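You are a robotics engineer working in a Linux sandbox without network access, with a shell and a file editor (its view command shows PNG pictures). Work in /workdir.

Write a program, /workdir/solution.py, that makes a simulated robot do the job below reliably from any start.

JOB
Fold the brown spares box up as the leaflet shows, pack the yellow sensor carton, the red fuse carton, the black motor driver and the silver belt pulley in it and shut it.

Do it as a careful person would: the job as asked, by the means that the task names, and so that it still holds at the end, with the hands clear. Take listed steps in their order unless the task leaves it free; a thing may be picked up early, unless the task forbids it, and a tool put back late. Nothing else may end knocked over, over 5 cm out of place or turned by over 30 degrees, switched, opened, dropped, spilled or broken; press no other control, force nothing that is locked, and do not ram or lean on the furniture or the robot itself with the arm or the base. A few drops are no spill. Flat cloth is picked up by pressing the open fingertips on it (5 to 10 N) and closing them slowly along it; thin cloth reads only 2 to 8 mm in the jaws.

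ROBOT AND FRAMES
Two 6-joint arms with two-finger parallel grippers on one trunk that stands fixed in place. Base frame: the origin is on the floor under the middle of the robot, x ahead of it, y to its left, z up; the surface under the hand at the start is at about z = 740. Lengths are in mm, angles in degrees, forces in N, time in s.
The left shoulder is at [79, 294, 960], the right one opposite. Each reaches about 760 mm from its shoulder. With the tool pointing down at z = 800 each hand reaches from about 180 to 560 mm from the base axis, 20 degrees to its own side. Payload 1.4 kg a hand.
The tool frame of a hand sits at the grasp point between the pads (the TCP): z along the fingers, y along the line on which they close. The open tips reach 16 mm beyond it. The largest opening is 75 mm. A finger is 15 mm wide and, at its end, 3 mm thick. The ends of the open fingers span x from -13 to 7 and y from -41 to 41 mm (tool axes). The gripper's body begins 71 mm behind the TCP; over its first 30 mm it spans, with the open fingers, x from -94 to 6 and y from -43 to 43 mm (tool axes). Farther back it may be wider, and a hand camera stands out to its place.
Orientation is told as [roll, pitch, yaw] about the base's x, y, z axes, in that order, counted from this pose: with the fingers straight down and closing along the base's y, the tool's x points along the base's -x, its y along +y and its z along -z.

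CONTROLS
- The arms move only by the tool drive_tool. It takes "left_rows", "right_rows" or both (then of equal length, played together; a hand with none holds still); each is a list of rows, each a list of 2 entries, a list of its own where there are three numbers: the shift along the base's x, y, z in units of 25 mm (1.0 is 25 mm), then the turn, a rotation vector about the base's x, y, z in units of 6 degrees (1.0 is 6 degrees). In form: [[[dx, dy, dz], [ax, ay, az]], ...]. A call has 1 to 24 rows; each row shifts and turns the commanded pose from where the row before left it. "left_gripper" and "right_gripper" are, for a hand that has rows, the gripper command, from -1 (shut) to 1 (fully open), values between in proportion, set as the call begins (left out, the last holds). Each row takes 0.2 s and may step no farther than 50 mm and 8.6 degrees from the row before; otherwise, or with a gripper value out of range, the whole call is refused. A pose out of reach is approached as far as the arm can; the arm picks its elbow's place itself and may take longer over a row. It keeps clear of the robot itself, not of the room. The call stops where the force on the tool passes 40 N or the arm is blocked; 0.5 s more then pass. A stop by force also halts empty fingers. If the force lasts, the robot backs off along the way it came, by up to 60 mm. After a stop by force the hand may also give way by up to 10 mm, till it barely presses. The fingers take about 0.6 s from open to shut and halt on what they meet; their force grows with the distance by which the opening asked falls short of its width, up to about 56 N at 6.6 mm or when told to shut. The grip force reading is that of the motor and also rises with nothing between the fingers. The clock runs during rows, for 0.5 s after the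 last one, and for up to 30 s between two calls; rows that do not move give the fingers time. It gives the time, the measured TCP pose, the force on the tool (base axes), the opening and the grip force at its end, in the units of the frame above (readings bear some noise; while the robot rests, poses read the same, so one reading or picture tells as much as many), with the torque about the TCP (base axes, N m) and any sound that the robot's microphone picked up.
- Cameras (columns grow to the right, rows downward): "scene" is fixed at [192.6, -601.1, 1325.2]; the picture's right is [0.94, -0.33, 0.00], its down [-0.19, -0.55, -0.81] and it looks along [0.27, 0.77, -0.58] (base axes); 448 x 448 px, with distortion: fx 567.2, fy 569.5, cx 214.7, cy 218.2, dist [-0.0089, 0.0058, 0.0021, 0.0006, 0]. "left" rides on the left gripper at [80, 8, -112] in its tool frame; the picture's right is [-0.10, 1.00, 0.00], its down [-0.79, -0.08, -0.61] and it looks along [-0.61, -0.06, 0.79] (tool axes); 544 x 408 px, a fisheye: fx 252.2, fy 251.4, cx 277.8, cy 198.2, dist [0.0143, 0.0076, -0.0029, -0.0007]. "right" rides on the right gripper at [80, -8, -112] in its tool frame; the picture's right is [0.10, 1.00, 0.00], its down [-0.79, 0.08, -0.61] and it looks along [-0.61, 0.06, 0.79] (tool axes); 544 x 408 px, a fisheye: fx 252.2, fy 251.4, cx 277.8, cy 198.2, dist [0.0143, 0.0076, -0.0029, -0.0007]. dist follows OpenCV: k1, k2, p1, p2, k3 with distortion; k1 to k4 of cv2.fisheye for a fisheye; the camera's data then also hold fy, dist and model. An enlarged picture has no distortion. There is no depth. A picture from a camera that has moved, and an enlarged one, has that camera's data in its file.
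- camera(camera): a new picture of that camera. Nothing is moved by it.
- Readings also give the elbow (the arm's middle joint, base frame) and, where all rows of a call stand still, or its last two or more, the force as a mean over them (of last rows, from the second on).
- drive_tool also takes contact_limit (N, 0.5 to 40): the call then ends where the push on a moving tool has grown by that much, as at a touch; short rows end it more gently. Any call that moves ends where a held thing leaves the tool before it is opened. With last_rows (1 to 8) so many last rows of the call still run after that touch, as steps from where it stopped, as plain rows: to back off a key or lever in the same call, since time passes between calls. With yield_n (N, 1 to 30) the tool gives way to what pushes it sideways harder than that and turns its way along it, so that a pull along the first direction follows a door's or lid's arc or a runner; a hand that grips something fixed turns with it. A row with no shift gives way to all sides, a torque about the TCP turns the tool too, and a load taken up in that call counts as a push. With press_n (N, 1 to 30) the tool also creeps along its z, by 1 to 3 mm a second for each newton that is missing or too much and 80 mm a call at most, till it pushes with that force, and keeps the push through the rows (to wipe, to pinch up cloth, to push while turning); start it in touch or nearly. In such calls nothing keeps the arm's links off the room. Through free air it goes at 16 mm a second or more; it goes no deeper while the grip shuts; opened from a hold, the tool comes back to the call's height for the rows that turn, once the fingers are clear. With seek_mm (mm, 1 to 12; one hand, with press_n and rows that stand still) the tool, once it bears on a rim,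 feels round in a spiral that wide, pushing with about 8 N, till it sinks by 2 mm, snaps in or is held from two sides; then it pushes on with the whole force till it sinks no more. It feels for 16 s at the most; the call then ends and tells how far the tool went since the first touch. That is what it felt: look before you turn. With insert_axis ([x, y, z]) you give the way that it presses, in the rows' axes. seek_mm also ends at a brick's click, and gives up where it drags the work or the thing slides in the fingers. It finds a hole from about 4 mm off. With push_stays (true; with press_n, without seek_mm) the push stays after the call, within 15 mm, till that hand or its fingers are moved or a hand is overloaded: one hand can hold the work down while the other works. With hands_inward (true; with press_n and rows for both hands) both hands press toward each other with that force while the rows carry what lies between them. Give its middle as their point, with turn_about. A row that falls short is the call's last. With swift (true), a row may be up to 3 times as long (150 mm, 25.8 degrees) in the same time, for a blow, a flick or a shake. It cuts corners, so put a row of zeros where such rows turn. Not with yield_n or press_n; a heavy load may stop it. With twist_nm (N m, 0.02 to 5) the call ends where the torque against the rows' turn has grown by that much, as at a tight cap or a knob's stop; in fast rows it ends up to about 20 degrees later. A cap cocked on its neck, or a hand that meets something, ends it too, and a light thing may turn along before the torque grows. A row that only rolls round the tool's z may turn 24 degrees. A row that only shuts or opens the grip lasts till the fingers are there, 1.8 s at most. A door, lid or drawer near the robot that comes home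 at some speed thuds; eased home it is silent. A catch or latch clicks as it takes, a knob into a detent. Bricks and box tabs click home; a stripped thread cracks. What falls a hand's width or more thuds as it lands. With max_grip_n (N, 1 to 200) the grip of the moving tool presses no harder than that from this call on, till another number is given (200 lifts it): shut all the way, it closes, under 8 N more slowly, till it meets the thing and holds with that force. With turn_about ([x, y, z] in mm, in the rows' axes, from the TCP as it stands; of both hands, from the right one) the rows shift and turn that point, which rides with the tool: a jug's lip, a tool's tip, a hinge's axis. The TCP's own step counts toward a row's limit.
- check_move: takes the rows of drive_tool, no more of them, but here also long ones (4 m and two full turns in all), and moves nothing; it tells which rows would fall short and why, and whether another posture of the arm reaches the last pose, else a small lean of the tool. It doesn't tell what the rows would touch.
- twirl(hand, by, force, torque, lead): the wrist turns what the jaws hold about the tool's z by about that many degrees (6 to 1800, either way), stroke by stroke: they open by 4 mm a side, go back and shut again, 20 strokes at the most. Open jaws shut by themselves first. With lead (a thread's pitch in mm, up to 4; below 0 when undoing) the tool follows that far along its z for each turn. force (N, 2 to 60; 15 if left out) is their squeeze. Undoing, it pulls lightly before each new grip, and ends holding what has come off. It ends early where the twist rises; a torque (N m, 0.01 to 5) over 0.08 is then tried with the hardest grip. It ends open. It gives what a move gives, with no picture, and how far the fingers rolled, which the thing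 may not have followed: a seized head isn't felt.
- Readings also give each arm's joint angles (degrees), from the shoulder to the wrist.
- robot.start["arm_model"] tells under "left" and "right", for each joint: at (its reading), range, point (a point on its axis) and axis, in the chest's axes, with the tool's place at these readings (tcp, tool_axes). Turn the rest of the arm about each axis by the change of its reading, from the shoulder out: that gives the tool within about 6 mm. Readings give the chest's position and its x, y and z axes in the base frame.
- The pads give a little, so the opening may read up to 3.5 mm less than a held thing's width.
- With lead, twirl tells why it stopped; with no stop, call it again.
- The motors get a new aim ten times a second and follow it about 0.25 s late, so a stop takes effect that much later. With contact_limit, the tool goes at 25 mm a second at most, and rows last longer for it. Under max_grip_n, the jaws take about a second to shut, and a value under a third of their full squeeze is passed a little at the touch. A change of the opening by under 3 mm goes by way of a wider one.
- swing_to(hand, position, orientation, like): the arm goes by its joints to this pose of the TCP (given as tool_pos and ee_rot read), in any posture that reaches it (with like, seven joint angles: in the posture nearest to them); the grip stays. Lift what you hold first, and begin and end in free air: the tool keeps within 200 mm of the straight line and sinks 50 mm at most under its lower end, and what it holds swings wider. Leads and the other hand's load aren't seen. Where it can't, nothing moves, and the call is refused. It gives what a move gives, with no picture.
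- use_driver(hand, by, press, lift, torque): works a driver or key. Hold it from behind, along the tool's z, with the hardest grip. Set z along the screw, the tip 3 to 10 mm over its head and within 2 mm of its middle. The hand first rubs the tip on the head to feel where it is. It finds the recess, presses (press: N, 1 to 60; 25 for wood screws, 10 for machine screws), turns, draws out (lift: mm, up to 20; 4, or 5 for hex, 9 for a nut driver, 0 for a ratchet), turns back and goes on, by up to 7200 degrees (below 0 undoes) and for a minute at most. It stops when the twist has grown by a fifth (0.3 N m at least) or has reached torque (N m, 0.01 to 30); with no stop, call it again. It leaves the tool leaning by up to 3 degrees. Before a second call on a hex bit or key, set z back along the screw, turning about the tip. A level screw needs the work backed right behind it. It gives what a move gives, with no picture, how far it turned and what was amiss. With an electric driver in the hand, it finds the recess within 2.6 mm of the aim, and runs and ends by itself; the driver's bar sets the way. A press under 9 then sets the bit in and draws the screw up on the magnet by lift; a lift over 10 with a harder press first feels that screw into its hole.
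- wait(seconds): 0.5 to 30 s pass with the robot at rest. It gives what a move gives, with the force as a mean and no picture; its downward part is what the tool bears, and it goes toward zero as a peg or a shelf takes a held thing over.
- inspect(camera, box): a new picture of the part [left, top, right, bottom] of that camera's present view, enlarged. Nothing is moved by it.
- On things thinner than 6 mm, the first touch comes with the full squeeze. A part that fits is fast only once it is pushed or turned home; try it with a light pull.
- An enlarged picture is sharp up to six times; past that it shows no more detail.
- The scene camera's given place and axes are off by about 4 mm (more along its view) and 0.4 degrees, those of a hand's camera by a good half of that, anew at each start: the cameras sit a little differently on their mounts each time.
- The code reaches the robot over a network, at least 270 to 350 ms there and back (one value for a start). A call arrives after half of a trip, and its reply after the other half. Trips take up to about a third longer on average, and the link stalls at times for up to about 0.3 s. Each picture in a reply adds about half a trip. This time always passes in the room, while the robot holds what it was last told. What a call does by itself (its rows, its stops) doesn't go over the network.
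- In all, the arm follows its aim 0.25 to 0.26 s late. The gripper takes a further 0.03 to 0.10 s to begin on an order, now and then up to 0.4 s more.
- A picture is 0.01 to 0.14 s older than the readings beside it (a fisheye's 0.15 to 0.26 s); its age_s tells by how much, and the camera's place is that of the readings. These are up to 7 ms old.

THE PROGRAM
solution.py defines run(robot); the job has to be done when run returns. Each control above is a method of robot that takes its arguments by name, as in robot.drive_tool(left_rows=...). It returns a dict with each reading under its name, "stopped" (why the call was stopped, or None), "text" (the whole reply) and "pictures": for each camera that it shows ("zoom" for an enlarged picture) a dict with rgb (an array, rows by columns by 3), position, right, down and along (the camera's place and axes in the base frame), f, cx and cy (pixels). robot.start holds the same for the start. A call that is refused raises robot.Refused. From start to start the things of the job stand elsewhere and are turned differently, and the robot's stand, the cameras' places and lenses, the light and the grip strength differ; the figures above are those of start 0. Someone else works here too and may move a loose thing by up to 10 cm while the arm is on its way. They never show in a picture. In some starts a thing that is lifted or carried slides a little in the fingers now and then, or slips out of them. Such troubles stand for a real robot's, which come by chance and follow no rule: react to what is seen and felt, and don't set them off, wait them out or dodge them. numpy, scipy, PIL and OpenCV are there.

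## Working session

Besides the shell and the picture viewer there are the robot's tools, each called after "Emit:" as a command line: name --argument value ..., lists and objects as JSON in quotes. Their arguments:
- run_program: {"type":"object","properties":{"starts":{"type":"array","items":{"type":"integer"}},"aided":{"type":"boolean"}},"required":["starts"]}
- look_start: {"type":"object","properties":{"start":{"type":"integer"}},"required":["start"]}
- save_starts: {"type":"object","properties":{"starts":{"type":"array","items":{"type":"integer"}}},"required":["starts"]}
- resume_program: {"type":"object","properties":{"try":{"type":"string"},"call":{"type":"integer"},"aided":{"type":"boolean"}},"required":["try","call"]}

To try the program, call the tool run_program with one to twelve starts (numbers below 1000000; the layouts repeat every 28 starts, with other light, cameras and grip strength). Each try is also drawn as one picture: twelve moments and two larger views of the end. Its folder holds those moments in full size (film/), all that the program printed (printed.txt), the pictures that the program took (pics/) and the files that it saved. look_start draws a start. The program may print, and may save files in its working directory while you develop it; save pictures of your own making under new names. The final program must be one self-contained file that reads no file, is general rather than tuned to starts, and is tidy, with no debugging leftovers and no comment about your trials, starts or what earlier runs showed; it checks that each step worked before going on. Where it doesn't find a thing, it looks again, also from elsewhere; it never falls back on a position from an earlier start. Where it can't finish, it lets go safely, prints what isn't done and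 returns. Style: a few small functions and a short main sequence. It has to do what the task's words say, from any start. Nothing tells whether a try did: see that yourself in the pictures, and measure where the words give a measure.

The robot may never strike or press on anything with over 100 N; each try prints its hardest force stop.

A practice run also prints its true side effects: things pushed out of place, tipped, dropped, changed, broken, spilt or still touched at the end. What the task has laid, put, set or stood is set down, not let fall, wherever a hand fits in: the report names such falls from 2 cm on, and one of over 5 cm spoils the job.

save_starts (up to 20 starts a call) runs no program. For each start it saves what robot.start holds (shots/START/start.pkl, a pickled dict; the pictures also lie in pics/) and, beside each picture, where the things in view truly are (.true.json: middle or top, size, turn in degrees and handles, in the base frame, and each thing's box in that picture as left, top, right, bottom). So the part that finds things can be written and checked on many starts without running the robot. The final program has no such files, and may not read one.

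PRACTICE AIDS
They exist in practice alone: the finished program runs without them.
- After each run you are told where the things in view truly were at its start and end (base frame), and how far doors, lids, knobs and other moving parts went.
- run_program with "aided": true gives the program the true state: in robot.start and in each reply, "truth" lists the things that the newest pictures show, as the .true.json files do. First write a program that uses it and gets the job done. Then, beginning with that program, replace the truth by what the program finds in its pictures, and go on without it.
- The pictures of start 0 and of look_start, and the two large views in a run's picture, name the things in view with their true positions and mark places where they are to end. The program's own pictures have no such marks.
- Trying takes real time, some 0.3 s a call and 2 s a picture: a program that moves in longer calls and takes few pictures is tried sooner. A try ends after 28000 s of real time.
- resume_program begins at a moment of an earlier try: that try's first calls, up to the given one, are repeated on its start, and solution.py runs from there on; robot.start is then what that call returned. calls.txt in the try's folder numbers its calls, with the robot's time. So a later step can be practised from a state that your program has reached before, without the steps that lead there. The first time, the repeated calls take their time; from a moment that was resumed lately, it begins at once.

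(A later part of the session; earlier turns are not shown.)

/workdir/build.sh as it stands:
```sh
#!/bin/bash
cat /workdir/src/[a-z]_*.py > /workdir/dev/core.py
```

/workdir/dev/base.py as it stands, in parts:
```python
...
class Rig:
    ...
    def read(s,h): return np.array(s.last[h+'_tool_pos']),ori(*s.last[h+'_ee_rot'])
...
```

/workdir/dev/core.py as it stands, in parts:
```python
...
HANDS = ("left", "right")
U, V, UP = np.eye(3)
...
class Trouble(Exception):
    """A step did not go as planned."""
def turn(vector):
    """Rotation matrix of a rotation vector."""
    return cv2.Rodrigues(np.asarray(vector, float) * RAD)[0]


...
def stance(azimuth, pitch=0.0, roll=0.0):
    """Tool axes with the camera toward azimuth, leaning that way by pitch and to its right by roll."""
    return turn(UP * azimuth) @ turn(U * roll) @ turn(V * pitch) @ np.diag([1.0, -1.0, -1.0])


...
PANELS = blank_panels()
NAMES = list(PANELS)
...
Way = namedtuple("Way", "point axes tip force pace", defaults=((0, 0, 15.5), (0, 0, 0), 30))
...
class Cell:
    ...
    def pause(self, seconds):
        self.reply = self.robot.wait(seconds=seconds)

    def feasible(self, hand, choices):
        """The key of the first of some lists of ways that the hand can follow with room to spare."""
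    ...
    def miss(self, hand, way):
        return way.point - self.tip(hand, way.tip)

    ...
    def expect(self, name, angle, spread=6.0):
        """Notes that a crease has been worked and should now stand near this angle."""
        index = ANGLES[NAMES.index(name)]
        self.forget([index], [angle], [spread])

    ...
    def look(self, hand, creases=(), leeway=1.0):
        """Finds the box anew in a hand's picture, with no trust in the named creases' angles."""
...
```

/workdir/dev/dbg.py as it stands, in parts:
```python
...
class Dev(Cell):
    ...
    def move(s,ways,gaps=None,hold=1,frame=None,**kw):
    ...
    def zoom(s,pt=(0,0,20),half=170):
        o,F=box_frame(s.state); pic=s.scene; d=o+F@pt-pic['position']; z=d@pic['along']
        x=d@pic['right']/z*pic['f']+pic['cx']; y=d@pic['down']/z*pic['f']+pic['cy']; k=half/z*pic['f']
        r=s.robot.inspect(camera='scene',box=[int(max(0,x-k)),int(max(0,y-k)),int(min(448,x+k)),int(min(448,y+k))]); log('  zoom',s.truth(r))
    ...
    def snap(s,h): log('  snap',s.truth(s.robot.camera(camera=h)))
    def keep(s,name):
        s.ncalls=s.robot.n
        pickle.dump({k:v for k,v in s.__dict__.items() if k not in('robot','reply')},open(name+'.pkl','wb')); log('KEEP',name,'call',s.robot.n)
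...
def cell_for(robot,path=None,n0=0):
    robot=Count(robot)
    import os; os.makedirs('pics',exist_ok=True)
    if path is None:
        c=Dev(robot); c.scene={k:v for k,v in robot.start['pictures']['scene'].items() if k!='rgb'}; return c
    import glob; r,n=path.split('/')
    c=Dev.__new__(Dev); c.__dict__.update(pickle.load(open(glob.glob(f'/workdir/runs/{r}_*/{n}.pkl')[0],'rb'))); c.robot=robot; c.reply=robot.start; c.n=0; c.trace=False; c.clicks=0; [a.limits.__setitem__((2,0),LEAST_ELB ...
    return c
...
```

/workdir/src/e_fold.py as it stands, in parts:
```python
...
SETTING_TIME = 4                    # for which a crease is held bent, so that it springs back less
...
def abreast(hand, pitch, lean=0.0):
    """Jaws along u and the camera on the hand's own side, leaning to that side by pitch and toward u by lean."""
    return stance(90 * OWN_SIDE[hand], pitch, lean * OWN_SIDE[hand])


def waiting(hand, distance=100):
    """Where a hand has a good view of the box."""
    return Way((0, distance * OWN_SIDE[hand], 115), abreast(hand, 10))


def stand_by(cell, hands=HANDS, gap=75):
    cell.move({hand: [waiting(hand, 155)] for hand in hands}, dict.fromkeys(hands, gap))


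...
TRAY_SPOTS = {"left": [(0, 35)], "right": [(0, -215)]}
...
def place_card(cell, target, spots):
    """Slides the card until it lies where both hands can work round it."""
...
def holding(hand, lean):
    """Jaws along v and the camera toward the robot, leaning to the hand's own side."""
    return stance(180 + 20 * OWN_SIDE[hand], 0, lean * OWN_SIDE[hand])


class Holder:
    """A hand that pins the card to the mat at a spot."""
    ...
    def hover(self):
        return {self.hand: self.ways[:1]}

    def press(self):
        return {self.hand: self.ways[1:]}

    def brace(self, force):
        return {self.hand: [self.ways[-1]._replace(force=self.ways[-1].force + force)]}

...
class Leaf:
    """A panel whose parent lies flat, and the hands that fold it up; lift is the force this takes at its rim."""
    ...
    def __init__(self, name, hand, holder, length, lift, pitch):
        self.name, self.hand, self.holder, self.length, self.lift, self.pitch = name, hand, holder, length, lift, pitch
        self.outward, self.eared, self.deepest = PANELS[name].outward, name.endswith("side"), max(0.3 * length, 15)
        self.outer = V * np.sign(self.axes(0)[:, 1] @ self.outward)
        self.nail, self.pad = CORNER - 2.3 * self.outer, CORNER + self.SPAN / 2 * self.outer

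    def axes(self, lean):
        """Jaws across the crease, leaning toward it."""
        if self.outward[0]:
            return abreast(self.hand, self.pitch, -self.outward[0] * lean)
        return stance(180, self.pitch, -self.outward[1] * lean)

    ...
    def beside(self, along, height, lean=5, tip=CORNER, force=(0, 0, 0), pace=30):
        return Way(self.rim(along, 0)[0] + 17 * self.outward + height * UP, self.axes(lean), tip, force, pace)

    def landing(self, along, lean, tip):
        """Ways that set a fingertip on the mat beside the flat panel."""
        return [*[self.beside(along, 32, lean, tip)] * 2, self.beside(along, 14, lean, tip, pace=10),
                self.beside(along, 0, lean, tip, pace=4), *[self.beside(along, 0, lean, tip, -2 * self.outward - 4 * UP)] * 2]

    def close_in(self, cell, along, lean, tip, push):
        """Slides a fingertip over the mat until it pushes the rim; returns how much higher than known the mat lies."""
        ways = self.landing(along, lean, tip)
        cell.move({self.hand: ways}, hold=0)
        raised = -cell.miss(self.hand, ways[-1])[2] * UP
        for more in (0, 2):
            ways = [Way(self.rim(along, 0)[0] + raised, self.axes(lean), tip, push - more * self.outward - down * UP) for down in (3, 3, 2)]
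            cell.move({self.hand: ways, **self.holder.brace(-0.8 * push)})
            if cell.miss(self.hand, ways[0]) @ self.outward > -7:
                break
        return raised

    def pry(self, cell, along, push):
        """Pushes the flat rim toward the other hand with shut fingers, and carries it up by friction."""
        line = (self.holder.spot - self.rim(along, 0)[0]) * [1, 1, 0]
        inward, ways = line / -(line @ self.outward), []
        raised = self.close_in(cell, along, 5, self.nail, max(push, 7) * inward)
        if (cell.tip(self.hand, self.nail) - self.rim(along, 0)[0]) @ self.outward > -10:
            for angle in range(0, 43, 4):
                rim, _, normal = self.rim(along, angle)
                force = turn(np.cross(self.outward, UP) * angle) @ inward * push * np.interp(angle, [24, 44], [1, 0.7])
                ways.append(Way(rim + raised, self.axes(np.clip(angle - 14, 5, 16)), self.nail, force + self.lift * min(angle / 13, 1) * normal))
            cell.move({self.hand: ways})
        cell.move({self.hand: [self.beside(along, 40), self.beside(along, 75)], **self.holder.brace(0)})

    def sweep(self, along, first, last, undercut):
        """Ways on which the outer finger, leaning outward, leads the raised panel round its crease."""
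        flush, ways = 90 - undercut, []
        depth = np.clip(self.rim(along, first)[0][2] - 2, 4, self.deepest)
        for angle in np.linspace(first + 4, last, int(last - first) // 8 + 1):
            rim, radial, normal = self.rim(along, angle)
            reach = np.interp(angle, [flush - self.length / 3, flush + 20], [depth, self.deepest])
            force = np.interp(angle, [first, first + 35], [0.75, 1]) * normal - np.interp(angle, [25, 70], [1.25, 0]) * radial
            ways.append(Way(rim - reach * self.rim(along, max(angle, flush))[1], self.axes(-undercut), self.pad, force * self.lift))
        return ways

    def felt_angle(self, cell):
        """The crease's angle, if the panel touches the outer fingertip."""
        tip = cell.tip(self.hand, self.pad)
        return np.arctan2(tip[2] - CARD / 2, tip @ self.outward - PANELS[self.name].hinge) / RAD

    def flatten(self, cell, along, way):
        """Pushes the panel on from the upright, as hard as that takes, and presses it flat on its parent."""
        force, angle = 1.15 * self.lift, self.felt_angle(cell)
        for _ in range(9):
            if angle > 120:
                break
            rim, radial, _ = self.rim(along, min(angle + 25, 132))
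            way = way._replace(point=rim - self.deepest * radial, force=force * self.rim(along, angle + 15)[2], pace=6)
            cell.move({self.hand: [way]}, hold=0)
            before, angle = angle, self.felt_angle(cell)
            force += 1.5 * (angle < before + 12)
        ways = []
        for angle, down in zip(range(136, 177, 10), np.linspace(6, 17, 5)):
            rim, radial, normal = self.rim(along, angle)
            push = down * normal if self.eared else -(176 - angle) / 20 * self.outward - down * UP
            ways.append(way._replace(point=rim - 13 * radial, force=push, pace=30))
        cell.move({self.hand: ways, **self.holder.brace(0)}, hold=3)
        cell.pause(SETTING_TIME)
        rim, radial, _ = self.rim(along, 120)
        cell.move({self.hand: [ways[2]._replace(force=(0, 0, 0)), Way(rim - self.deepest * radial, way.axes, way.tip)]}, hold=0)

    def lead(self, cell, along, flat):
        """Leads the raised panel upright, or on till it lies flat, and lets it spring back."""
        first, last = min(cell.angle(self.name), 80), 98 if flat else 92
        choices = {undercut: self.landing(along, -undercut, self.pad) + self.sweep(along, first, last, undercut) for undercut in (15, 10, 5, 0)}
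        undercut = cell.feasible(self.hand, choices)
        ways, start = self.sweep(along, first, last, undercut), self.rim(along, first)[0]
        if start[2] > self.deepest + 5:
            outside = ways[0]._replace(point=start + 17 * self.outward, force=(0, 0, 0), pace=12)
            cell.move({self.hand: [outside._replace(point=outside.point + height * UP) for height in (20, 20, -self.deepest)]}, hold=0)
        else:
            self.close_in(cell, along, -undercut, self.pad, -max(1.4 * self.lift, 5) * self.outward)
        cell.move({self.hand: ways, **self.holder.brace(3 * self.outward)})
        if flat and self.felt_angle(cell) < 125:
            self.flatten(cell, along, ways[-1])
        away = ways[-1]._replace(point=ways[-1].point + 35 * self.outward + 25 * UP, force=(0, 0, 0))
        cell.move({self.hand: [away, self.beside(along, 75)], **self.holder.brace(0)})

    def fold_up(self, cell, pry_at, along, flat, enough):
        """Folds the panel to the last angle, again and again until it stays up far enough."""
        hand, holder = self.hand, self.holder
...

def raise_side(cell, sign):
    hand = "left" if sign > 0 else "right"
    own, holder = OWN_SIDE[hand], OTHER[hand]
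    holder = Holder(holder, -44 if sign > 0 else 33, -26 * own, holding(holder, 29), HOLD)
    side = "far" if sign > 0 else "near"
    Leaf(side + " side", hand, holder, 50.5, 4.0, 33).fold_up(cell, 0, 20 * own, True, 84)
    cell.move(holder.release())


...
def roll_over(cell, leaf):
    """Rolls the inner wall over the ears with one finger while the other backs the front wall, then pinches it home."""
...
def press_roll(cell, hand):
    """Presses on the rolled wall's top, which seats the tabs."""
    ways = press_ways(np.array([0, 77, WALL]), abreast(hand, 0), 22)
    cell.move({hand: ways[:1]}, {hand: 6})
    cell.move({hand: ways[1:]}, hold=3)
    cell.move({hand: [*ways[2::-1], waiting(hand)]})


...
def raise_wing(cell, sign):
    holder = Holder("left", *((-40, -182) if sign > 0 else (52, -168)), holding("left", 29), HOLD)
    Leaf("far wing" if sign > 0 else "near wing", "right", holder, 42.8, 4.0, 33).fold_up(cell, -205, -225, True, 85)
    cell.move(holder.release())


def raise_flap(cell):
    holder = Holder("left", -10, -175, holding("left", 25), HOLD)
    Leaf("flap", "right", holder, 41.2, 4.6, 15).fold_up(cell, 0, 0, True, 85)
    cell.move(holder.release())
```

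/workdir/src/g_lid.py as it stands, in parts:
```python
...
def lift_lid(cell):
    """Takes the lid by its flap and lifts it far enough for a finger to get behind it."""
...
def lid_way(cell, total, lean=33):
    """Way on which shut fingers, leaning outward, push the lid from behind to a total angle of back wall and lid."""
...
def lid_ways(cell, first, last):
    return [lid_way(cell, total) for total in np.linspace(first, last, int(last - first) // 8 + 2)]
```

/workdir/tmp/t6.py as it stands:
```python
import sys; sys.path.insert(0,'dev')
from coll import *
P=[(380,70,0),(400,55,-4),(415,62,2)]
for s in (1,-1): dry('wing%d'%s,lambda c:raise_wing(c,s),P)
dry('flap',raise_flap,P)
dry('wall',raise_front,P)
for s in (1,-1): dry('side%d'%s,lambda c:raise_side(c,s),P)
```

Emit:
resume_program --try "068_start10" --call 141 --aided true

```text
start 10: the program crashed; ended at 702 s after 151 calls; force stops 1, the hardest at 42 N; side effects: none; picture: runs/075_start10/film.png
truly, at the start (base frame, mm): brown spares box middle [367.0, 24.0, 741.0], turned 157.0 degrees; yellow sensor carton middle [565.0, 170.0, 750.0], turned 21.0 degrees; brown spares box inside top [367.0, 22.0, 743.0], turned 157.0 degrees; red fuse carton middle [617.0, 71.0, 750.0], turned 158.0 degrees; black motor driver middle [631.0, -19.0, 749.0], turned -92.0 degrees; silver belt pulley middle [624.0, -140.0, 750.0], turned -59.0 degrees; yellow plug middle [303.0, -431.0, 746.0], turned -90.0 degrees; yellow plug middle [303.0, -471.0, 746.0], turned -90.0 degrees; yellow plug middle [303.0, -391.0, 746.0], turned -90.0 degrees; yellow plug middle [303.0, -511.0, 746.0], turned -90.0 degrees; brown spares box right front ear middle [307.0, 161.0, 741.0], turned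 to -0.0 degrees (shut 90.0, open 0.0); brown spares box right side middle [267.0, 67.0, 741.0], turned to -0.0 degrees (shut 90.0, open 0.0); yellow lead middle [460.0, -432.0, 743.0]; yellow lead middle [460.0, -472.0, 743.0]; brown spares box front wall middle [408.0, 118.0, 741.0], turned to -0.0 degrees (shut 90.0, open 0.0); brown spares box wall top middle [419.0, 144.0, 741.0], turned to -0.0 degrees (shut 90.0, open 0.0)
truly, at the end (base frame, mm): brown spares box middle [365.0, 72.0, 742.0], turned -179.0 degrees; yellow sensor carton middle [582.0, 172.0, 750.0], turned 14.0 degrees; brown spares box inside top [365.0, 70.0, 743.0], turned -179.0 degrees; red fuse carton middle [617.0, 71.0, 750.0], turned 158.0 degrees; black motor driver middle [631.0, -19.0, 749.0], turned -92.0 degrees; silver belt pulley middle [624.0, -140.0, 750.0], turned -59.0 degrees; brown spares box front wall middle [363.0, 149.0, 767.0], turned to 89.4 degrees (shut 90.0, open 0.0); brown spares box inner wall middle [363.0, 141.0, 767.0], turned to 89.4 degrees (shut 90.0, open 0.0); brown spares box wall top middle [363.0, 145.0, 793.0], turned to 89.8 degrees (shut 90.0, open 0.0); brown spares box lid flap middle [369.0, -197.0, 763.0], turned to 94.3 degrees (shut 90.0, open 0.0); brown spares box left front ear middle [418.0, 146.0, 767.0], turned to 89.6 degrees (shut 90.0, open 0.0); brown spares box right side middle [281.0, 70.0, 767.0], turned to 90.3 degrees (shut 90.0, open 0.0); brown spares box lid middle [368.0, -128.0, 741.0], turned to 0.1 degrees (shut 90.0, open 0.0); brown spares box right lid wing middle [292.0, -132.0, 761.0], turned to 101.5 degrees (shut 90.0, open 0.0); brown spares box left lid wing middle [443.0, -129.0, 761.0], turned to 101.8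 degrees (shut 90.0, open 0.0); brown spares box left side middle [448.0, 73.0, 767.0], turned to 90.4 degrees (shut 90.0, open 0.0)
truly, parts that move: brown spares box right front ear turns from 90 (shut) to 0 (open) degrees: -0 at the start, -0 to 91.9 on the way, 89.6 at the end; brown spares box right side turns from 90 (shut) to 0 (open) degrees: -0 at the start, -0 to 90.5 on the way, 90.3 at the end; brown spares box front wall turns from 90 (shut) to 0 (open) degrees: -0 at the start, -0 to 90.5 on the way, 89.4 at the end; brown spares box wall top turns from 90 (shut) to 0 (open) degrees: -0 at the start, -0 to 98.8 on the way, 89.8 at the end; brown spares box back wall turns from 90 (shut) to 0 (open) degrees: 0.1 at the start, -0.2 to 0.6 on the way, -0 at the end; brown spares box right back ear turns from 90 (shut) to 0 (open) degrees: 84.9 at the start, 83.8 to 84.9 on the way, 83.8 at the end; brown spares box left back ear turns from 90 (shut) to 0 (open) degrees: 77.9 at the start, 74 to 77.9 on the way, 74.3 at the end; brown spares box inner wall turns from 90 (shut) to 0 (open) degrees: 1.3 at the start, 1.3 to 110.6 on the way, 89.4 at the end
Traceback (most recent call last):
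  File "solution.py", line 19, in run
    for a,b in ((a,60),(60,90),(90,115),(115,130),(130,145)): c.move({'right':lid_ways(c,a,b)})
                                                              ~~~~~~^^^^^^^^^^^^^^^^^^^^^^^^^^^
  File "/workdir/dev/dbg.py", line 32, in move
    try: Cell.move(s,ways,gaps,hold,frame,**kw)
         ~~~~~~~~~^^^^^^^^^^^^^^^^^^^^^^^^^^^^^
  File "/workdir/dev/core.py", line 499, in move
    paths, hold = self.drive(paths, gaps, hold, options), 0
                  ~~~~~~~~~~^^^^^^^^^^^^^^^^^^^^^^^^^^^^
  File "/workdir/dev/dbg.py", line 39, in drive
    r=Cell.drive(s,*a)
  File "/workdir/dev/core.py", line 525, in drive
    raise Trouble(stopped)
core.Trouble: stopped in row 5 (right hand): the force on the tool passed its limit at 42 N (the readings are from after the stop); the commanded pose is now the measured one
```

```bash
cd /workdir; ./lg
```

```text
/workdir/runs/075_start10
 snap (419,62,741,1,0) FBE=78 WT=10 FW=40| L1 l 160 (412,60,2)|t367 l(0,173,56)e(-3,2,-1) g35|t374 l(0,47,30)e(-7,-4,-2) g35 b0.9 WT=99 IW=35 FW=90 NFE=91 NS=90|t376 l(0,66,21)e(-8,-2,0) g23 b0.9 IW=54|t382 r(0,-155,115)e(-2,0,-2) IW=58 FBE=74|t384 l(0,67,12)e(-4,0,3) g30 (420,64,741,-1,0)|t386 l(0,75,16)e(2,-9,2) g8.6 (423,53,742,-1,0) IW=111 WT=69|t388 l(0,73,16)e(2,-5,2) g9.1 b1.2 (424,56,742,0,0)|SOUND heard: click, click []|t390 l(0,78,7)e(0,-10,7) g16 b1.1 IW=100 WT=80|t392 l(0,73,10)e(1,0,0) g9.9 (424,60,742,0,1)|t397 l(0,100,115)e(-1,1,-2) g44 IW=98| L2 l 135 (416,61,1) FW=90 WT=90 IW=90 FFE=90 NS=90|t399 l(0,77,89)e(-2,-4,0) g6|t403 l(0,77,54)e(-2,-2,-4) g6 b0.9 WT=90 IW=89|t406 l(0,100,115)e(2,3,-1) g6| snap|KEEP front call 159|t408 l(0,155,115)e(3,1,0) r(0,-155,115)e(-2,0,2)|t411 l(416,96,3)e(-3,0,-4) b0.7 r(420,-154,3)e(-5,-2,-3) b0.8|t413 l(395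,100,3)e(-11,3,-3) b0.7 r(395,-150,3)e(-9,2,-2) b0.8 (401,66,741,-1,0)|t416 l(395,100,75)e(-1,-1,-3) r(395,-150,75)e(-1,3,-3)|t418 l(0,155,115)e(1,1,0) r(0,-155,115)e(0,0,2)| L3 l 161 (399,67,0)| L4 r 224 (397,66,0)|t423 r(-139,-205,75)e(1,-2,1) l(52,-168,75)e(-4,1,4)| L5 l 148 (390,64,0)|t427 l(52,-168,3)e(-5,-1,0) b0.9| L6 r 294 (395,64,-1)|t429|t432 r(-139,-205,0)e(2,-1,-2) b0.6|t434 r(-122,-205,-2)e(-2,1,0) b0.9 l(52,-168,3)e(-6,0,1) b0.9|t437 r(-113,-205,26)e(69,18,12) b-0.0|t440 r(-139,-205,75)e(0,3,1) l(52,-168,3)e(-6,2,1) b0.9| L7 r 289 (395,65,0)|t442|t445 r(-139,-225,0)e(-7,-1,-1) g40 b1.3|t447 r(-122,-225,-1)e(-28,-1,-1) g41 b1.4 l(52,-168,3)e(-7,-1,1) b0.9|t449 r(-122,-225,-1)e(-28,-1,-1) g41 b1.3 l(52,-168,3)e(-8,0,0) b0.9|t453 r(-77,-225,29)e(38,4,16) g40 b-0.0 l(52,-168,3)e(-9,-1,1) b0.9|t455 r(-139,-225,75)e(1,-1,0) g40 l(52,-168,3)e(-7,1,1) b0.9| L8 r 171 (397,63,0) NG=-1|t457|t461 r(-139,-205,0)e(-1,-2,-2) b0.8|t463 r(-122,-205,-2)e(-3,-2,0) b0.9 l(52,-168,3)e(-6,1,0) b0.9 (404,67,742,0,0)|t466 r(-113,-205,26)e(72,20,12) b0.0 (410,69,742,0,0) NG=7|t469 r(-139,-205,75)e(3,3,2) l(52,-168,3)e(0,4,1) b0.9| L9 r 309 (403,67,1) NG=6|t471|t474 r(-139,-225,0)e(-8,-2,-2) g40 b1.3|t476 r(-122,-225,-2)e(-28,-3,-1) g41 b1.4 l(52,-168,3)e(-8,-1,0) b0.9|t478 r(-122,-225,-2)e(-29,-3,-1) g41 b1.3 l(52,-168,3)e(-7,-1,1) b0.9|t482 r(-77,-225,29)e(38,1,14) g40 b-0.0 l(52,-168,3)e(-5,1,1) b0.9 (411,70,742,2,0)|t484 r(-139,-225,75)e(0,-1,-1) g40 l(52,-168,3)e(-4,2,0) b0.9| L10 r 177 (406,67,2) NG=4|t486|t489 r(-139,-205,0)e(2,-3,-2) b0.6|t492 r(-122,-205,-2)e(-4,-4,0) b1.0 l(52,-168,3)e(-8,1,0) b0.9|t495 r(-113,-205,26)e(4,-2,-1) b0.9 (415,72,742,2,0) NG=46|t497 r(-139,-205,75)e(1,0,-1) l(52,-168,3)e(-4,4,1) b0.9 NG=20| L11 r 306 (408,70,2) NG=18|t500|t503 r(-139,-225,0)e(-6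,-2,-2) g40 b1.1 NG=16|t505 r(-122,-225,-2)e(-27,-2,-1) g41 b1.4 l(52,-168,3)e(-8,0,0) b0.9 NG=11|t507 r(-122,-225,-2)e(-28,-2,-1) g41 b1.3 l(52,-168,3)e(-9,-1,0) b0.9|t510 r(-77,-225,29)e(-5,1,-1) g40 b1.0 l(52,-168,3)e(-4,2,0) b0.9 (419,74,742,3,0) NG=78|t511 r(-71,-225,28)e(-6,2,0) g40 b1.0 NG=88|t512 r(-67,-225,26)e(-2,2,0) g40 b0.9 NG=105|t514 r(-62,-225,23)e(1,2,2) g40 b0.9 NG=120|t516 r(-49,-225,5)e(-28,-7,-7) g40 b0.8 l(52,-168,3)e(-2,3,1) b0.9 NG=74|t523 r(-66,-225,26)e(-13,-4,-6) g40 NG=76|t525 r(-139,-225,75)e(-1,-2,-1) g40 l(52,-168,3)e(-3,3,1) b0.9 NG=62| L12 r 121 (415,75,2) NG=77|t527|t530 r(-107,-225,28)e(-5,0,-1) g40|t532 r(-77,-225,29)e(6,2,1) g40 b0.7 l(52,-168,3)e(-7,-2,1) b0.9 NG=108|t533 r(-62,-225,23)e(2,3,1) g40 b0.9 NG=129|t536 r(-49,-225,5)e(-3,2,-1) g40 b0.9 l(52,-168,3)e(-8,-1,1) b0.9 NG=172|t542 r(-66,-225,26)e(-4,0,-2) g40 NG=112|t545 r(-139,-225,75)e(-1,-2,-1) g40 l(52,-168,3)e(-8,-1,1) b0.9 NG=102| L13 r 199 (414,71,3) NG=114|t548 l(52,-168,75)e(4,-1,-1)|t551 r(139,-205,75)e(2,-1,6) l(-40,-182,75)e(-2,3,-7)| L14 l 258 (410,72,3)|t554 l(-40,-182,3)e(-3,0,-1) b0.9| L15 r 207 (413,70,3) NG=106|t556|t560 r(139,-205,0)e(-4,-1,-4) b0.8|t562 r(122,-205,-4)e(3,-1,2) b0.9 l(-40,-182,3)e(-6,4,-1) b0.9|t565 r(113,-205,24)e(3,-1,-2) b0.9 FG=34|t567 r(139,-205,75)e(-2,0,-3) l(-40,-182,3)e(-5,3,-1) b0.9 FG=12| L16 r 183 (414,71,3) FG=11|t569|t572 r(139,-225,0)e(-5,0,-4) g40 b0.8 FG=6|t574 r(122,-225,-4)e(-1,-1,1) g40 b0.9 l(-40,-182,3)e(-7,4,-1) b0.9 FG=9|t578 r(76,-225,31)e(-8,-1,2) g40 b0.7 l(-40,-182,3)e(-7,4,-1) b0.9 FG=107|t579 r(62,-225,23)e(-17,-1,-9) g40 b0.5 FG=156|t582 r(49,-225,5)e(-9,0,-1) g40 b0.9 l(-40,-182,3)e(-5,3,-1) b0.9 FG=172|t588 r(66,-225,26)e(7,2,7) g40 FG=108|t590 r(139,-225,75)e(-4,2,1) g40 l(-40,-182,3)e(-5,3,-1) b0.9 FG=102| L17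 r 223 (413,71,3) FG=99|t593 l(-40,-182,75)e(4,-1,1)|KEEP wings call 246|t597 r(0,-328,75)e(1,2,-2) l(-10,-175,75)e(4,1,5)| L18 l 277 (410,72,4) FG=104|t601 l(-10,-175,3)e(0,0,-1) b0.9| L19 r 170 (412,72,3)|t603|t606 r(0,-328,0)e(-5,3,-3) b0.6|t608 r(0,-311,-3)e(-5,0,0) b0.9 l(-10,-175,3)e(0,-1,0) b0.9|t612 r(0,-303,23)e(-3,47,-2) b0.1 F=11|t614 r(0,-328,75)e(1,-1,-2) l(-10,-175,3)e(0,0,0) b0.9| L20 r 169 (413,73,3) F=13|t616|t620 r(0,-328,0)e(-5,4,-2) g40 b0.6|t622 r(0,-311,-2)e(-6,-14,-1) g41 b1.2 l(-10,-175,3)e(-1,-2,0) b0.9|t624 r(0,-311,-2)e(-6,2,-1) g41 b0.8 l(-10,-175,3)e(-2,-2,0) b0.9|t627 r(0,-268,28)e(-6,12,4) g40 b0.5 l(-10,-175,3)e(-2,-1,0) b0.9 F=110|t628 r(0,-254,22)e(-5,13,1) g40 b0.4 F=138|t631 r(0,-242,5)e(-5,4,-1) g40 b0.9 l(-10,-175,3)e(-1,-1,0) b0.9 F=172|t638 r(0,-258,25)e(-3,2,-3) g40 F=119|t640 r(0,-328,75)e(-1,3,-1) g40 l(-10,-175,3)e(-1,-1,0) b0.9 F=102| L21 r 185 (411,77,3) F=114|t643 l(-10,-175,75)e(5,-1,0)|t647 l(0,155,115)e(1,2,0) r(0,-155,115)e(0,1,3)| L22 r 197 (411,76,3)| zoom|KEEP flap call 271|t650 l(0,155,115)e(-1,3,-2) r(0,-155,115)e(-2,1,1)|t653 l(409,111,3)e(-2,-2,-3) b0.8 r(423,-138,3)e(-3,-1,-3) b0.8|t656 l(345,95,3)e(-8,2,-2) b0.8 r(345,-155,3)e(-8,0,-2) b0.8 (361,62,741,2,0)|t658 l(345,95,75)e(1,-1,-1) r(345,-155,75)e(-1,3,0)|t660 l(0,155,115)e(0,1,1) r(0,-155,115)e(0,1,0)| L23 l 166 (353,64,2) F=111| L24 r 208 (352,63,2)|KEEP slid call 278|t666 l(0,75,89)e(1,1,-1)|t668 l(0,75,54)e(-23,25,-36) b0.0|t670 l(0,75,54)e(-25,25,-37) b-0.1|t675 r(0,-270,20)e(-3,-1,3) g44 b-3263.7|t677 F=90|t681 r(0,-199,157)e(1,-6,7) g2.1 b-1.0 (362,81,766,2,18) F=92 L=7|t687 r(0,-235,118)e(1,-2,1) g2.1 b0.6 (364,74,760,1,14) F=94 L=2|t690 r(0,-235,168)e(1,-2,3) g60 b-0.0 (365,72,742,1,0)|t694 r(0,-260,190)e(0,0,-1) g60| L25 r 317 (359,68,1)| zoom|KEEP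 lifted call 290|t700 r(0,-315,-20)e(-8,2,18) L=0|TROUBLE stopped in row 5 (right hand): the force on the tool passed its limit at 42 N (the readings are from after the stop); the commanded pose is now the measured one []|
323_zoom 343_zoom 
```

```bash
cd /workdir; python3 - <<'E'
p='src/e_fold.py'; s=open(p).read()
a=s.index("    def landing(self, along, lean, tip):"); b=s.index("    def sweep(self")
s=s[:a]+'''    def landing(self, along, lean, tip):
        """Ways that set a fingertip on the mat beside the flat panel."""
        return [*[self.beside(along, 32, lean, tip)] * 2, self.beside(along, 14, lean, tip, pace=10),
                self.beside(along, 0, lean, tip, pace=4), *[self.beside(along, 0, lean, tip, -4 * UP)] * 2]

    def land(self, cell, along, lean, tip):
        """Feels for the mat, and returns how much higher than known it lies."""
        ways = self.landing(along, lean, tip)
        cell.move({self.hand: ways}, hold=0)
        return -cell.miss(self.hand, ways[-1])[2] * UP

    def pry(self, cell, along, push):
        """Pushes the flat rim toward the other hand with shut fingers, and carries it up by friction."""
        raised, rim = self.land(cell, along, 4, self.nail), self.rim(along, 0)[0]
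        line = (self.holder.spot - rim) * [1, 1, 0]
        inward = line / -(line @ self.outward)
        ways = [Way(rim + raised, self.axes(4), self.nail, max(push, 7) * inward - down * UP, 10) for down in (3, 3, 3, 2)]
        cell.move({self.hand: ways, **self.holder.brace(-0.8 * push * inward)})
        if cell.miss(self.hand, ways[0]) @ self.outward < 10:
            ways = []
            for angle in range(0, 43, 4):
                rim, _, normal = self.rim(along, angle)
                force = turn(np.cross(self.outward, UP) * angle) @ inward * push + self.lift * min(angle / 13, 1) * normal
                ways.append(Way(rim + raised, self.axes(np.clip(angle - 14, 4, 16)), self.nail, force))
            cell.move({self.hand: ways})
        cell.move({self.hand: [self.beside(along, 40), self.beside(along, 75)], **self.holder.brace(0)})

'''+s[b:]
a=s.index("    def flatten(self"); b=s.index("def raise_side")
s=s[:a]+'''    def flatten(self, cell, along, way):
        """Pushes the panel on from the upright, as hard as that takes, and presses it flat on its parent."""
        force, angle = self.lift, self.felt_angle(cell)
        for _ in range(10):
            if angle > 127:
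                break
            rim, radial, _ = self.rim(along, min(angle + 25, 142))
            way = way._replace(point=rim - self.deepest * radial, force=force * self.rim(along, angle + 15)[2], pace=6)
            cell.move({self.hand: [way]}, hold=0)
            before, angle = angle, self.felt_angle(cell)
            force += 1.2 * (angle < before + 12)
        ways = []
        for angle, force in zip(range(136, 177, 10), np.linspace(6, 17, 5)):
            rim, radial, _ = self.rim(along, angle)
            ways.append(way._replace(point=rim - 13 * radial, force=force * self.rim(along, np.clip(angle, 146, 172))[2], pace=30))
        cell.move({self.hand: ways, **self.holder.brace(0)}, hold=3)
        cell.pause(SETTING_TIME)
        rim, radial, _ = self.rim(along, 120)
        cell.move({self.hand: [ways[2]._replace(force=(0, 0, 0)), Way(rim - self.deepest * radial, way.axes, way.tip)]}, hold=0)

    def lead(self, cell, along, flat):
        """Leads the raised panel upright, or on till it lies flat, and lets it spring back."""
        first, last = min(cell.angle(self.name), 80), 98 if flat else 92
        choices = {undercut: self.landing(along, -undercut, self.pad) + self.sweep(along, first, last, undercut) for undercut in (15, 10, 5, 0)}
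        undercut = cell.feasible(self.hand, choices)
        ways, start = self.sweep(along, first, last, undercut), self.rim(along, first)[0]
        free = Way(start + 17 * self.outward, ways[0].axes, self.pad, pace=12)
        if start[2] > self.deepest + 5:
            entry = [free._replace(point=free.point + height * UP) for height in (20, 20, -self.deepest)]
        else:
            skim = self.land(cell, along, -undercut, self.pad) + UP * np.clip(start[2] - 6, 1, 4)
            entry = [free._replace(point=self.rim(along, 0)[0] + off * self.outward + skim, pace=5) for off in (17, 17, -5)]
            entry += [entry[-1]._replace(force=-1.25 * self.lift * self.outward - UP)] * 2
        cell.move({self.hand: entry + ways, **self.holder.brace(3 * self.outward)})
        if flat and self.felt_angle(cell) < 135:
            self.flatten(cell, along, ways[-1])
        away = ways[-1]._replace(point=ways[-1].point + 35 * self.outward + 25 * UP, force=(0, 0, 0))
        cell.move({self.hand: [away, self.beside(along, 75)], **self.holder.brace(0)})

    def fold_up(self, cell, pry_at, along, flat, enough):
        """Folds the panel, again and again until it stays up far enough."""
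        hand, holder = self.hand, self.holder
        cell.move({hand: [self.beside(pry_at, 75)], **holder.hover()}, dict.fromkeys(HANDS, 0))
        cell.look(holder.hand, leeway=3)
        cell.move(holder.press())
        cell.look(hand, leeway=5)
        for push in np.array([2.05, 2.3, 1.8, 2.15, 1.9, 2.3]) * self.lift:
            if cell.angle(self.name) < 12:
                cell.move({}, {hand: 0}, hold=2)
                self.pry(cell, pry_at, push)
                cell.expect(self.name, 10, 7)
                cell.look(hand, leeway=8)
                if self.rim(along, cell.angle(self.name))[0][2] < 3:
                    continue
            cell.move({}, {hand: self.SPAN}, hold=2)
            self.lead(cell, along, flat)
            for name in NAMES:
                if PANELS[name].parent == self.name:
                    cell.expect(name, -35 if flat else 10, 15)
            cell.look(hand, [self.name], leeway=6)
            if cell.angle(self.name) > enough:
                return
        raise Trouble(f"the {self.name} does not come up")


'''+s[b:]
s=s.replace('''self.outward, self.eared, self.deepest = PANELS[name].outward, name.endswith("side"), max(0.3 * length, 15)''','''self.outward, self.deepest = PANELS[name].outward, max(0.3 * length, 15)''')
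open(p,'w').write(s)
E
cat >> src/g_lid.py <<'E'


def push_lid(cell, last):
    """Gets behind the raised lid with the right hand and pushes it on."""
    first = cell.angle("back wall") + cell.angle("lid")
    if first < 11:
        raise Trouble("the lid does not come up")
    ways = lid_ways(cell, first, last)
    behind = ways[0]._replace(point=ways[0].point - 55 * V, force=(0, 0, 0), pace=30)
    cell.move({"right": [behind._replace(point=behind.point + 80 * UP), behind]}, {"right": 0})
    cell.move({"right": ways})
E
./build.sh; cat > solution.py <<'E'
import sys; sys.path.insert(0,'/workdir/dev')
from dbg import *
def lid(c):
    grip=Way((0,73,26),stance(180,10),pace=15)
    c.move({'left':[grip._replace(point=(0,73,85),pace=30)]*2+[grip]},{'left':44}); c.move({'left':[grip._replace(force=-5*UP)]},{'left':0},hold=4)
    lift_lid(c)
    c.move({'right':[Way((0,-260,190),abreast('right',10))]}); c.look('right',['back wall'],leeway=5); c.zoom((0,-100,60),220); c.keep('lifted')
    push_lid(c,60); c.move({'right':lid_ways(c,60,98)}); c.pause(4); c.zoom((0,-60,80),220)
    back=lid_ways(c,50,98)[::-1]; back=[w._replace(force=(0,0,0)) for w in back]
    c.move({'right':back+[back[-1]._replace(point=back[-1].point-50*V)]})
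    c.move({'left':[grip]*2+[grip._replace(point=(0,73,85)),waiting('left',150)]},{'left':44}); c.look('left',['back wall'],leeway=5); c.keep('up')
    stop=Way((0,80,42),abreast('left',35),(-4,0,15.5))
    c.move({'left':[stop._replace(point=(0,110,80)),stop._replace(point=(0,100,42)),stop._replace(pace=5)]},{'left':0})
    push_lid(c,90)
    for a,b in ((90,115),(115,130),(130,145),(145,158),(158,168),(168,182)): c.move({'right':lid_ways(c,a,b)}); c.snap('left')
    w=lid_way(c,182); c.move({'right':[w._replace(force=-10*UP)]}); c.pause(5); c.snap('left')
    c.move({'right':[w._replace(force=(0,0,0)),w._replace(point=w.point+100*UP,force=(0,0,0),pace=10)]}); c.snap('left'); c.zoom((0,0,40),160)
def run(robot):
    c=cell_for(robot,'068/wall')
    c.snap('left'); c.look('left',['front wall'],leeway=8)
    holder = Holder("right", -4, -38, holding("right", 24), 18)
    leaf = Leaf("front wall", "left", holder, 105.3, 2.3, 15)
    roll_over(c,leaf); assert c.clicks>1
    for n in ('front wall','wall top','inner wall'): c.expect(n,90,1)
    for n in ('far front ear','near front ear','far side','near side'): c.expect(n,90,1)
    c.look('left',leeway=4); press_roll(c,'left'); c.snap('left'); c.keep('front')
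    place_card(c,np.array([395,65,0]),TRAY_SPOTS); raise_wing(c,-1); raise_wing(c,1); c.keep('wings'); raise_flap(c); stand_by(c); c.look('right'); c.keep('flap')
    place_card(c,np.array([345,60,0]),TRAY_SPOTS); c.keep('slid')
    lid(c)
E
python3 tmp/t6.py | head -3
```

```text
wing1                   30@5(21,7)  31@12 14 |  30@5(21,7)  43@12 16 |  29@9(21,7)  70@6 18
wing-1                  29@5(13,6)  14@8  8 |  29@5(13,6)  20@8  8 |  29@5(13,6)  57@8 17
flap                    26@5(21,9)  63@12 40 |  28@5(21,9)  73@12 39 |  25@5(21,9) 101@6 39
```

Emit:
resume_program --try "068_start10" --call 141 --aided true

```text
start 10: the program crashed; ended at 651 s after 121 calls; force stops 0; side effects: spares box front is still touched; spares box inner is still touched; picture: runs/076_start10/film.png
truly, at the start (base frame, mm): brown spares box middle [367.0, 24.0, 741.0], turned 157.0 degrees; yellow sensor carton middle [565.0, 170.0, 750.0], turned 21.0 degrees; brown spares box inside top [367.0, 22.0, 743.0], turned 157.0 degrees; red fuse carton middle [617.0, 71.0, 750.0], turned 158.0 degrees; black motor driver middle [631.0, -19.0, 749.0], turned -92.0 degrees; silver belt pulley middle [624.0, -140.0, 750.0], turned -59.0 degrees; yellow plug middle [303.0, -431.0, 746.0], turned -90.0 degrees; yellow plug middle [303.0, -471.0, 746.0], turned -90.0 degrees; yellow plug middle [303.0, -391.0, 746.0], turned -90.0 degrees; yellow plug middle [303.0, -511.0, 746.0], turned -90.0 degrees; brown spares box right front ear middle [307.0, 161.0, 741.0], turned to -0.0 degrees (shut 90.0, open 0.0); brown spares box right side middle [267.0, 67.0, 741.0], turned to -0.0 degrees (shut 90.0, open 0.0); yellow lead middle [460.0, -432.0, 743.0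]; yellow lead middle [460.0, -472.0, 743.0]; brown spares box front wall middle [408.0, 118.0, 741.0], turned to -0.0 degrees (shut 90.0, open 0.0); brown spares box wall top middle [419.0, 144.0, 741.0], turned to -0.0 degrees (shut 90.0, open 0.0)
truly, at the end (base frame, mm): brown spares box middle [362.0, 62.0, 742.0], turned 180.0 degrees; yellow sensor carton middle [582.0, 172.0, 750.0], turned 14.0 degrees; brown spares box inside top [362.0, 60.0, 743.0], turned 180.0 degrees; red fuse carton middle [617.0, 71.0, 750.0], turned 158.0 degrees; black motor driver middle [631.0, -19.0, 749.0], turned -92.0 degrees; silver belt pulley middle [624.0, -140.0, 750.0], turned -59.0 degrees; brown spares box wall top middle [362.0, 136.0, 793.0], turned to 90.2 degrees (shut 90.0, open 0.0); brown spares box inner wall middle [362.0, 132.0, 767.0], turned to 90.4 degrees (shut 90.0, open 0.0); brown spares box front wall middle [362.0, 139.0, 767.0], turned to 89.5 degrees (shut 90.0, open 0.0); brown spares box right side middle [278.0, 63.0, 768.0], turned to 90.0 degrees (shut 90.0, open 0.0); brown spares box left side middle [446.0, 62.0, 768.0], turned to 89.3 degrees (shut 90.0, open 0.0); brown spares box lid flap middle [360.0, -203.0, 795.0], turned to 82.2 degrees (shut 90.0, open 0.0); brown spares box right back ear middle [306.0, -14.0, 768.0], turned to 83.8 degrees (shut 90.0, open 0.0); brown spares box left back ear middle [418.0, -18.0, 768.0], turned to 76.3 degrees (shut 90.0, open 0.0); brown spares box back wall middle [361.0, -40.0, 742.0], turned to -1.5 degrees (shut 90.0, open 0.0); brown spares box right lid wing middle [285.0, -134.0, 777.0], turned to 101.4 degrees (shut 90.0, open 0.0)
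truly, parts that move: brown spares box right front ear turns from 90 (shut) to 0 (open) degrees: -0 at the start, -0 to 91.8 on the way, 89.6 at the end; brown spares box right side turns from 90 (shut) to 0 (open) degrees: -0 at the start, -0 to 90.4 on the way, 90 at the end; brown spares box front wall turns from 90 (shut) to 0 (open) degrees: -0 at the start, -0 to 90.5 on the way, 89.5 at the end; brown spares box wall top turns from 90 (shut) to 0 (open) degrees: -0 at the start, -0 to 98.7 on the way, 90.2 at the end; brown spares box back wall turns from 90 (shut) to 0 (open) degrees: 0.1 at the start, -1.5 to 0.3 on the way, -1.5 at the end; brown spares box right back ear turns from 90 (shut) to 0 (open) degrees: 84.9 at the start, 83.8 to 84.9 on the way, 83.8 at the end; brown spares box left back ear turns from 90 (shut) to 0 (open) degrees: 77.9 at the start, 74.2 to 77.9 on the way, 76.3 at the end; brown spares box inner wall turns from 90 (shut) to 0 (open) degrees: 1.3 at the start, 1.3 to 113.2 on the way, 90.4 at the end
Traceback (most recent call last):
  File "solution.py", line 29, in run
    lid(c)
    ~~~^^^
  File "solution.py", line 8, in lid
    push_lid(c,60); c.move({'right':lid_ways(c,60,98)}); c.pause(4); c.zoom((0,-60,80),220)
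    ~~~~~~~~^^^^^^
  File "/workdir/dev/core.py", line 1050, in push_lid
    raise Trouble("the lid does not come up")
core.Trouble: the lid does not come up
```

```bash
cd /workdir; ./lg | sed 's/.*KEEP front/KEEP front/; s/ l(52,-168,3)e([-0-9,]*) b0.[89]//g; s/ l(-40,-182,3)e([-0-9,]*) b0.[89]//g; s/ l(-10,-175,3)e([-0-9,]*) b0.[89]//g'
```

```text
/workdir/runs/076_start10
KEEP front call 159|t408 l(0,155,115)e(1,1,0) r(0,-155,115)e(-5,-1,-2)|t411 l(416,94,3)e(-6,0,-6) b0.7 r(420,-156,3)e(-4,-2,-3) b0.8|t414 l(395,100,3)e(-13,5,-4) b0.7 r(395,-150,3)e(-9,2,-2) b0.8 (400,67,741,-1,0)|t416 l(395,100,75)e(-1,0,-3) r(395,-150,75)e(-1,3,-3)|t418 l(0,155,115)e(1,1,0) r(0,-155,115)e(-1,-1,2)| L3 l 155 (397,67,0)| L4 r 224 (395,66,0)|t424 r(-139,-205,75)e(1,-2,1) l(52,-168,75)e(-3,1,4)| L5 l 146 (389,65,0)|t427| L6 r 293 (394,65,-1)|t429|t432 r(-139,-205,0)e(-5,-2,-1) b0.7|t435 r(-122,-205,-1)e(0,0,0) b0.9 (404,68,742,-1,0)|t438 r(-113,-205,26)e(84,23,15) b0.0 NG=8|t441 r(-139,-205,75)e(1,3,1)| L7 r 296 (398,67,0) NG=7|t443|t446 r(-139,-225,0)e(-5,-2,-1) g39 b0.8|t452 r(-77,-225,29)e(39,3,16) g40 b-0.1 (407,70,742,0,0)|t454 r(-49,-225,5)e(5,-14,-4) g40 b0.8|t461 r(-66,-225,26)e(4,0,1) g40|t463 r(-139,-225,75)e(1,0,-2) g40| L8 r 173 (402,66,0) NG=10|t466|t469 r(-139,-205,0)e(-5,-3,-2) b0.7|t471 r(-122,-205,-2)e(-5,-4,-1) b1.0 (409,70,742,0,0)|t474 r(-113,-205,26)e(10,0,2) b0.8 (415,73,742,0,0) NG=54|t477 r(-139,-205,75)e(0,0,1) NG=25| L9 r 307 (408,72,1) NG=24|t479|t482 r(-139,-225,0)e(-3,0,-1) g40 b0.8 NG=20|t488 r(-77,-225,29)e(-5,0,-1) g40 b1.0 NG=94|t489 r(-71,-225,28)e(-3,0,0) g40 b1.0 NG=106|t490 r(-65,-225,25)e(-3,0,0) g40 b1.0 NG=120|t491 r(-58,-225,20)e(0,0,0) g40 b0.9 NG=139|t494 r(-49,-225,5)e(1,2,0) g40 b0.9 NG=172|t501 r(-66,-225,26)e(-2,0,0) g40 NG=118|t503 r(-139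,-225,75)e(1,-2,-1) g40 NG=102| L10 r 202 (410,70,0) NG=103|t506 l(52,-168,75)e(3,-1,-1)|t509 r(139,-205,75)e(0,-1,5) l(-40,-182,75)e(-4,0,-7)| L11 l 256 (405,71,1)|t513| L12 r 211 (408,70,1)|t514|t518 r(139,-205,0)e(-3,-1,-3) b0.8|t520 r(122,-205,-3)e(3,1,1) b0.9|t524 r(113,-205,25)e(3,1,2) b0.9 FG=38|t526 r(139,-205,75)e(-3,-1,-8) FG=15| L13 r 173 (409,70,0) FG=14|t528|t532 r(139,-225,0)e(-3,-1,-4) g40 b0.7|t538 r(77,-225,30)e(-4,-2,2) g40 b0.8 FG=103|t539 r(63,-225,24)e(-9,-3,-3) g40 b0.7 FG=140|t541 r(49,-225,5)e(-16,-3,-1) g40 b0.9 FG=172|t548 r(66,-225,26)e(6,1,6) g40 FG=108|t550 r(139,-225,75)e(-1,-1,-3) g40 FG=102| L14 r 235 (409,70,0) FG=102|t553 l(-40,-182,75)e(4,-3,4)|KEEP wings call 222|t557 r(0,-328,75)e(2,2,0) l(-10,-175,75)e(3,0,8)| L15 l 276 (406,71,1) FG=104|t561| L16 r 169 (409,71,0)|t562|t566 r(0,-328,0)e(-5,-2,-3) b0.6|t568 r(0,-311,-3)e(-6,0,0) b0.9|t572 r(0,-303,24)e(-6,1,2) b0.9 F=41|t574 r(0,-328,75)e(2,0,1) F=16| L17 r 171 (408,72,0) F=18|t576|t580 r(0,-328,0)e(-5,-2,-3) g40 b0.6|t585 r(0,-268,28)e(-6,5,3) g40 b0.7 F=101|t586 r(0,-255,23)e(-5,7,1) g40 b0.6 F=129|t589 r(0,-242,5)e(-4,8,0) g40 b0.9 F=172|t596 r(0,-258,25)e(-1,1,-1) g40 F=118|t598 r(0,-328,75)e(0,1,0) g40 F=102| L18 r 186 (406,75,0) F=104|t601 l(-10,-175,75)e(5,-1,1)|t605 l(0,155,115)e(-1,0,0) r(0,-155,115)e(-1,0,4)| L19 r 201 (406,75,0)|KEEP flap call 244|t607 l(0,155,115)e(-2,1,-1) r(0,-155,115)e(-2,0,2)|t611 l(406,110,3)e(-2,0,-2) b0.8 r(408,-140,3)e(-4,-1,-3) b0.8|t613 l(345,95,3)e(-10,2,-2) b0.8 r(345,-155,3)e(-10,-2,-1) b0.8 (362,61,741,0,0)|t616 l(345,95,75)e(1,0,-1) r(345,-155,75)e(0,3,-1)|t618 l(0,155,115)e(2,1,1) r(0,-155,115)e(-1,-1,1)| L20 l 168 (355,62,0)| L21 r 210 (353,62,0)|KEEP slid call 251|t624 l(0,73,26)e(0,1,2) g44|t626 l(0,73,26)e(0,0,1) g9 b1.0 (362,65,742,0,0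)|t631 r(0,-270,20)e(-2,-1,2) g44 b-1926.8|t633 F=90|t637 r(0,-199,157)e(0,9,-5) g2.2 b2.5 (362,63,744,0,2) F=65 L=42 FS=89|t643 r(0,-235,118)e(-1,3,-1) g2.2 b1.4 F=76 L=27|t646 r(0,-235,168)e(0,0,3) g60 b-0.2 (362,62,742,0,1) F=82 FBE=76|t650 r(0,-260,190)e(1,-1,0) g60| L22 r 283 (356,61,0) BW=10| zoom|KEEP lifted call 262|
314_zoom 
```

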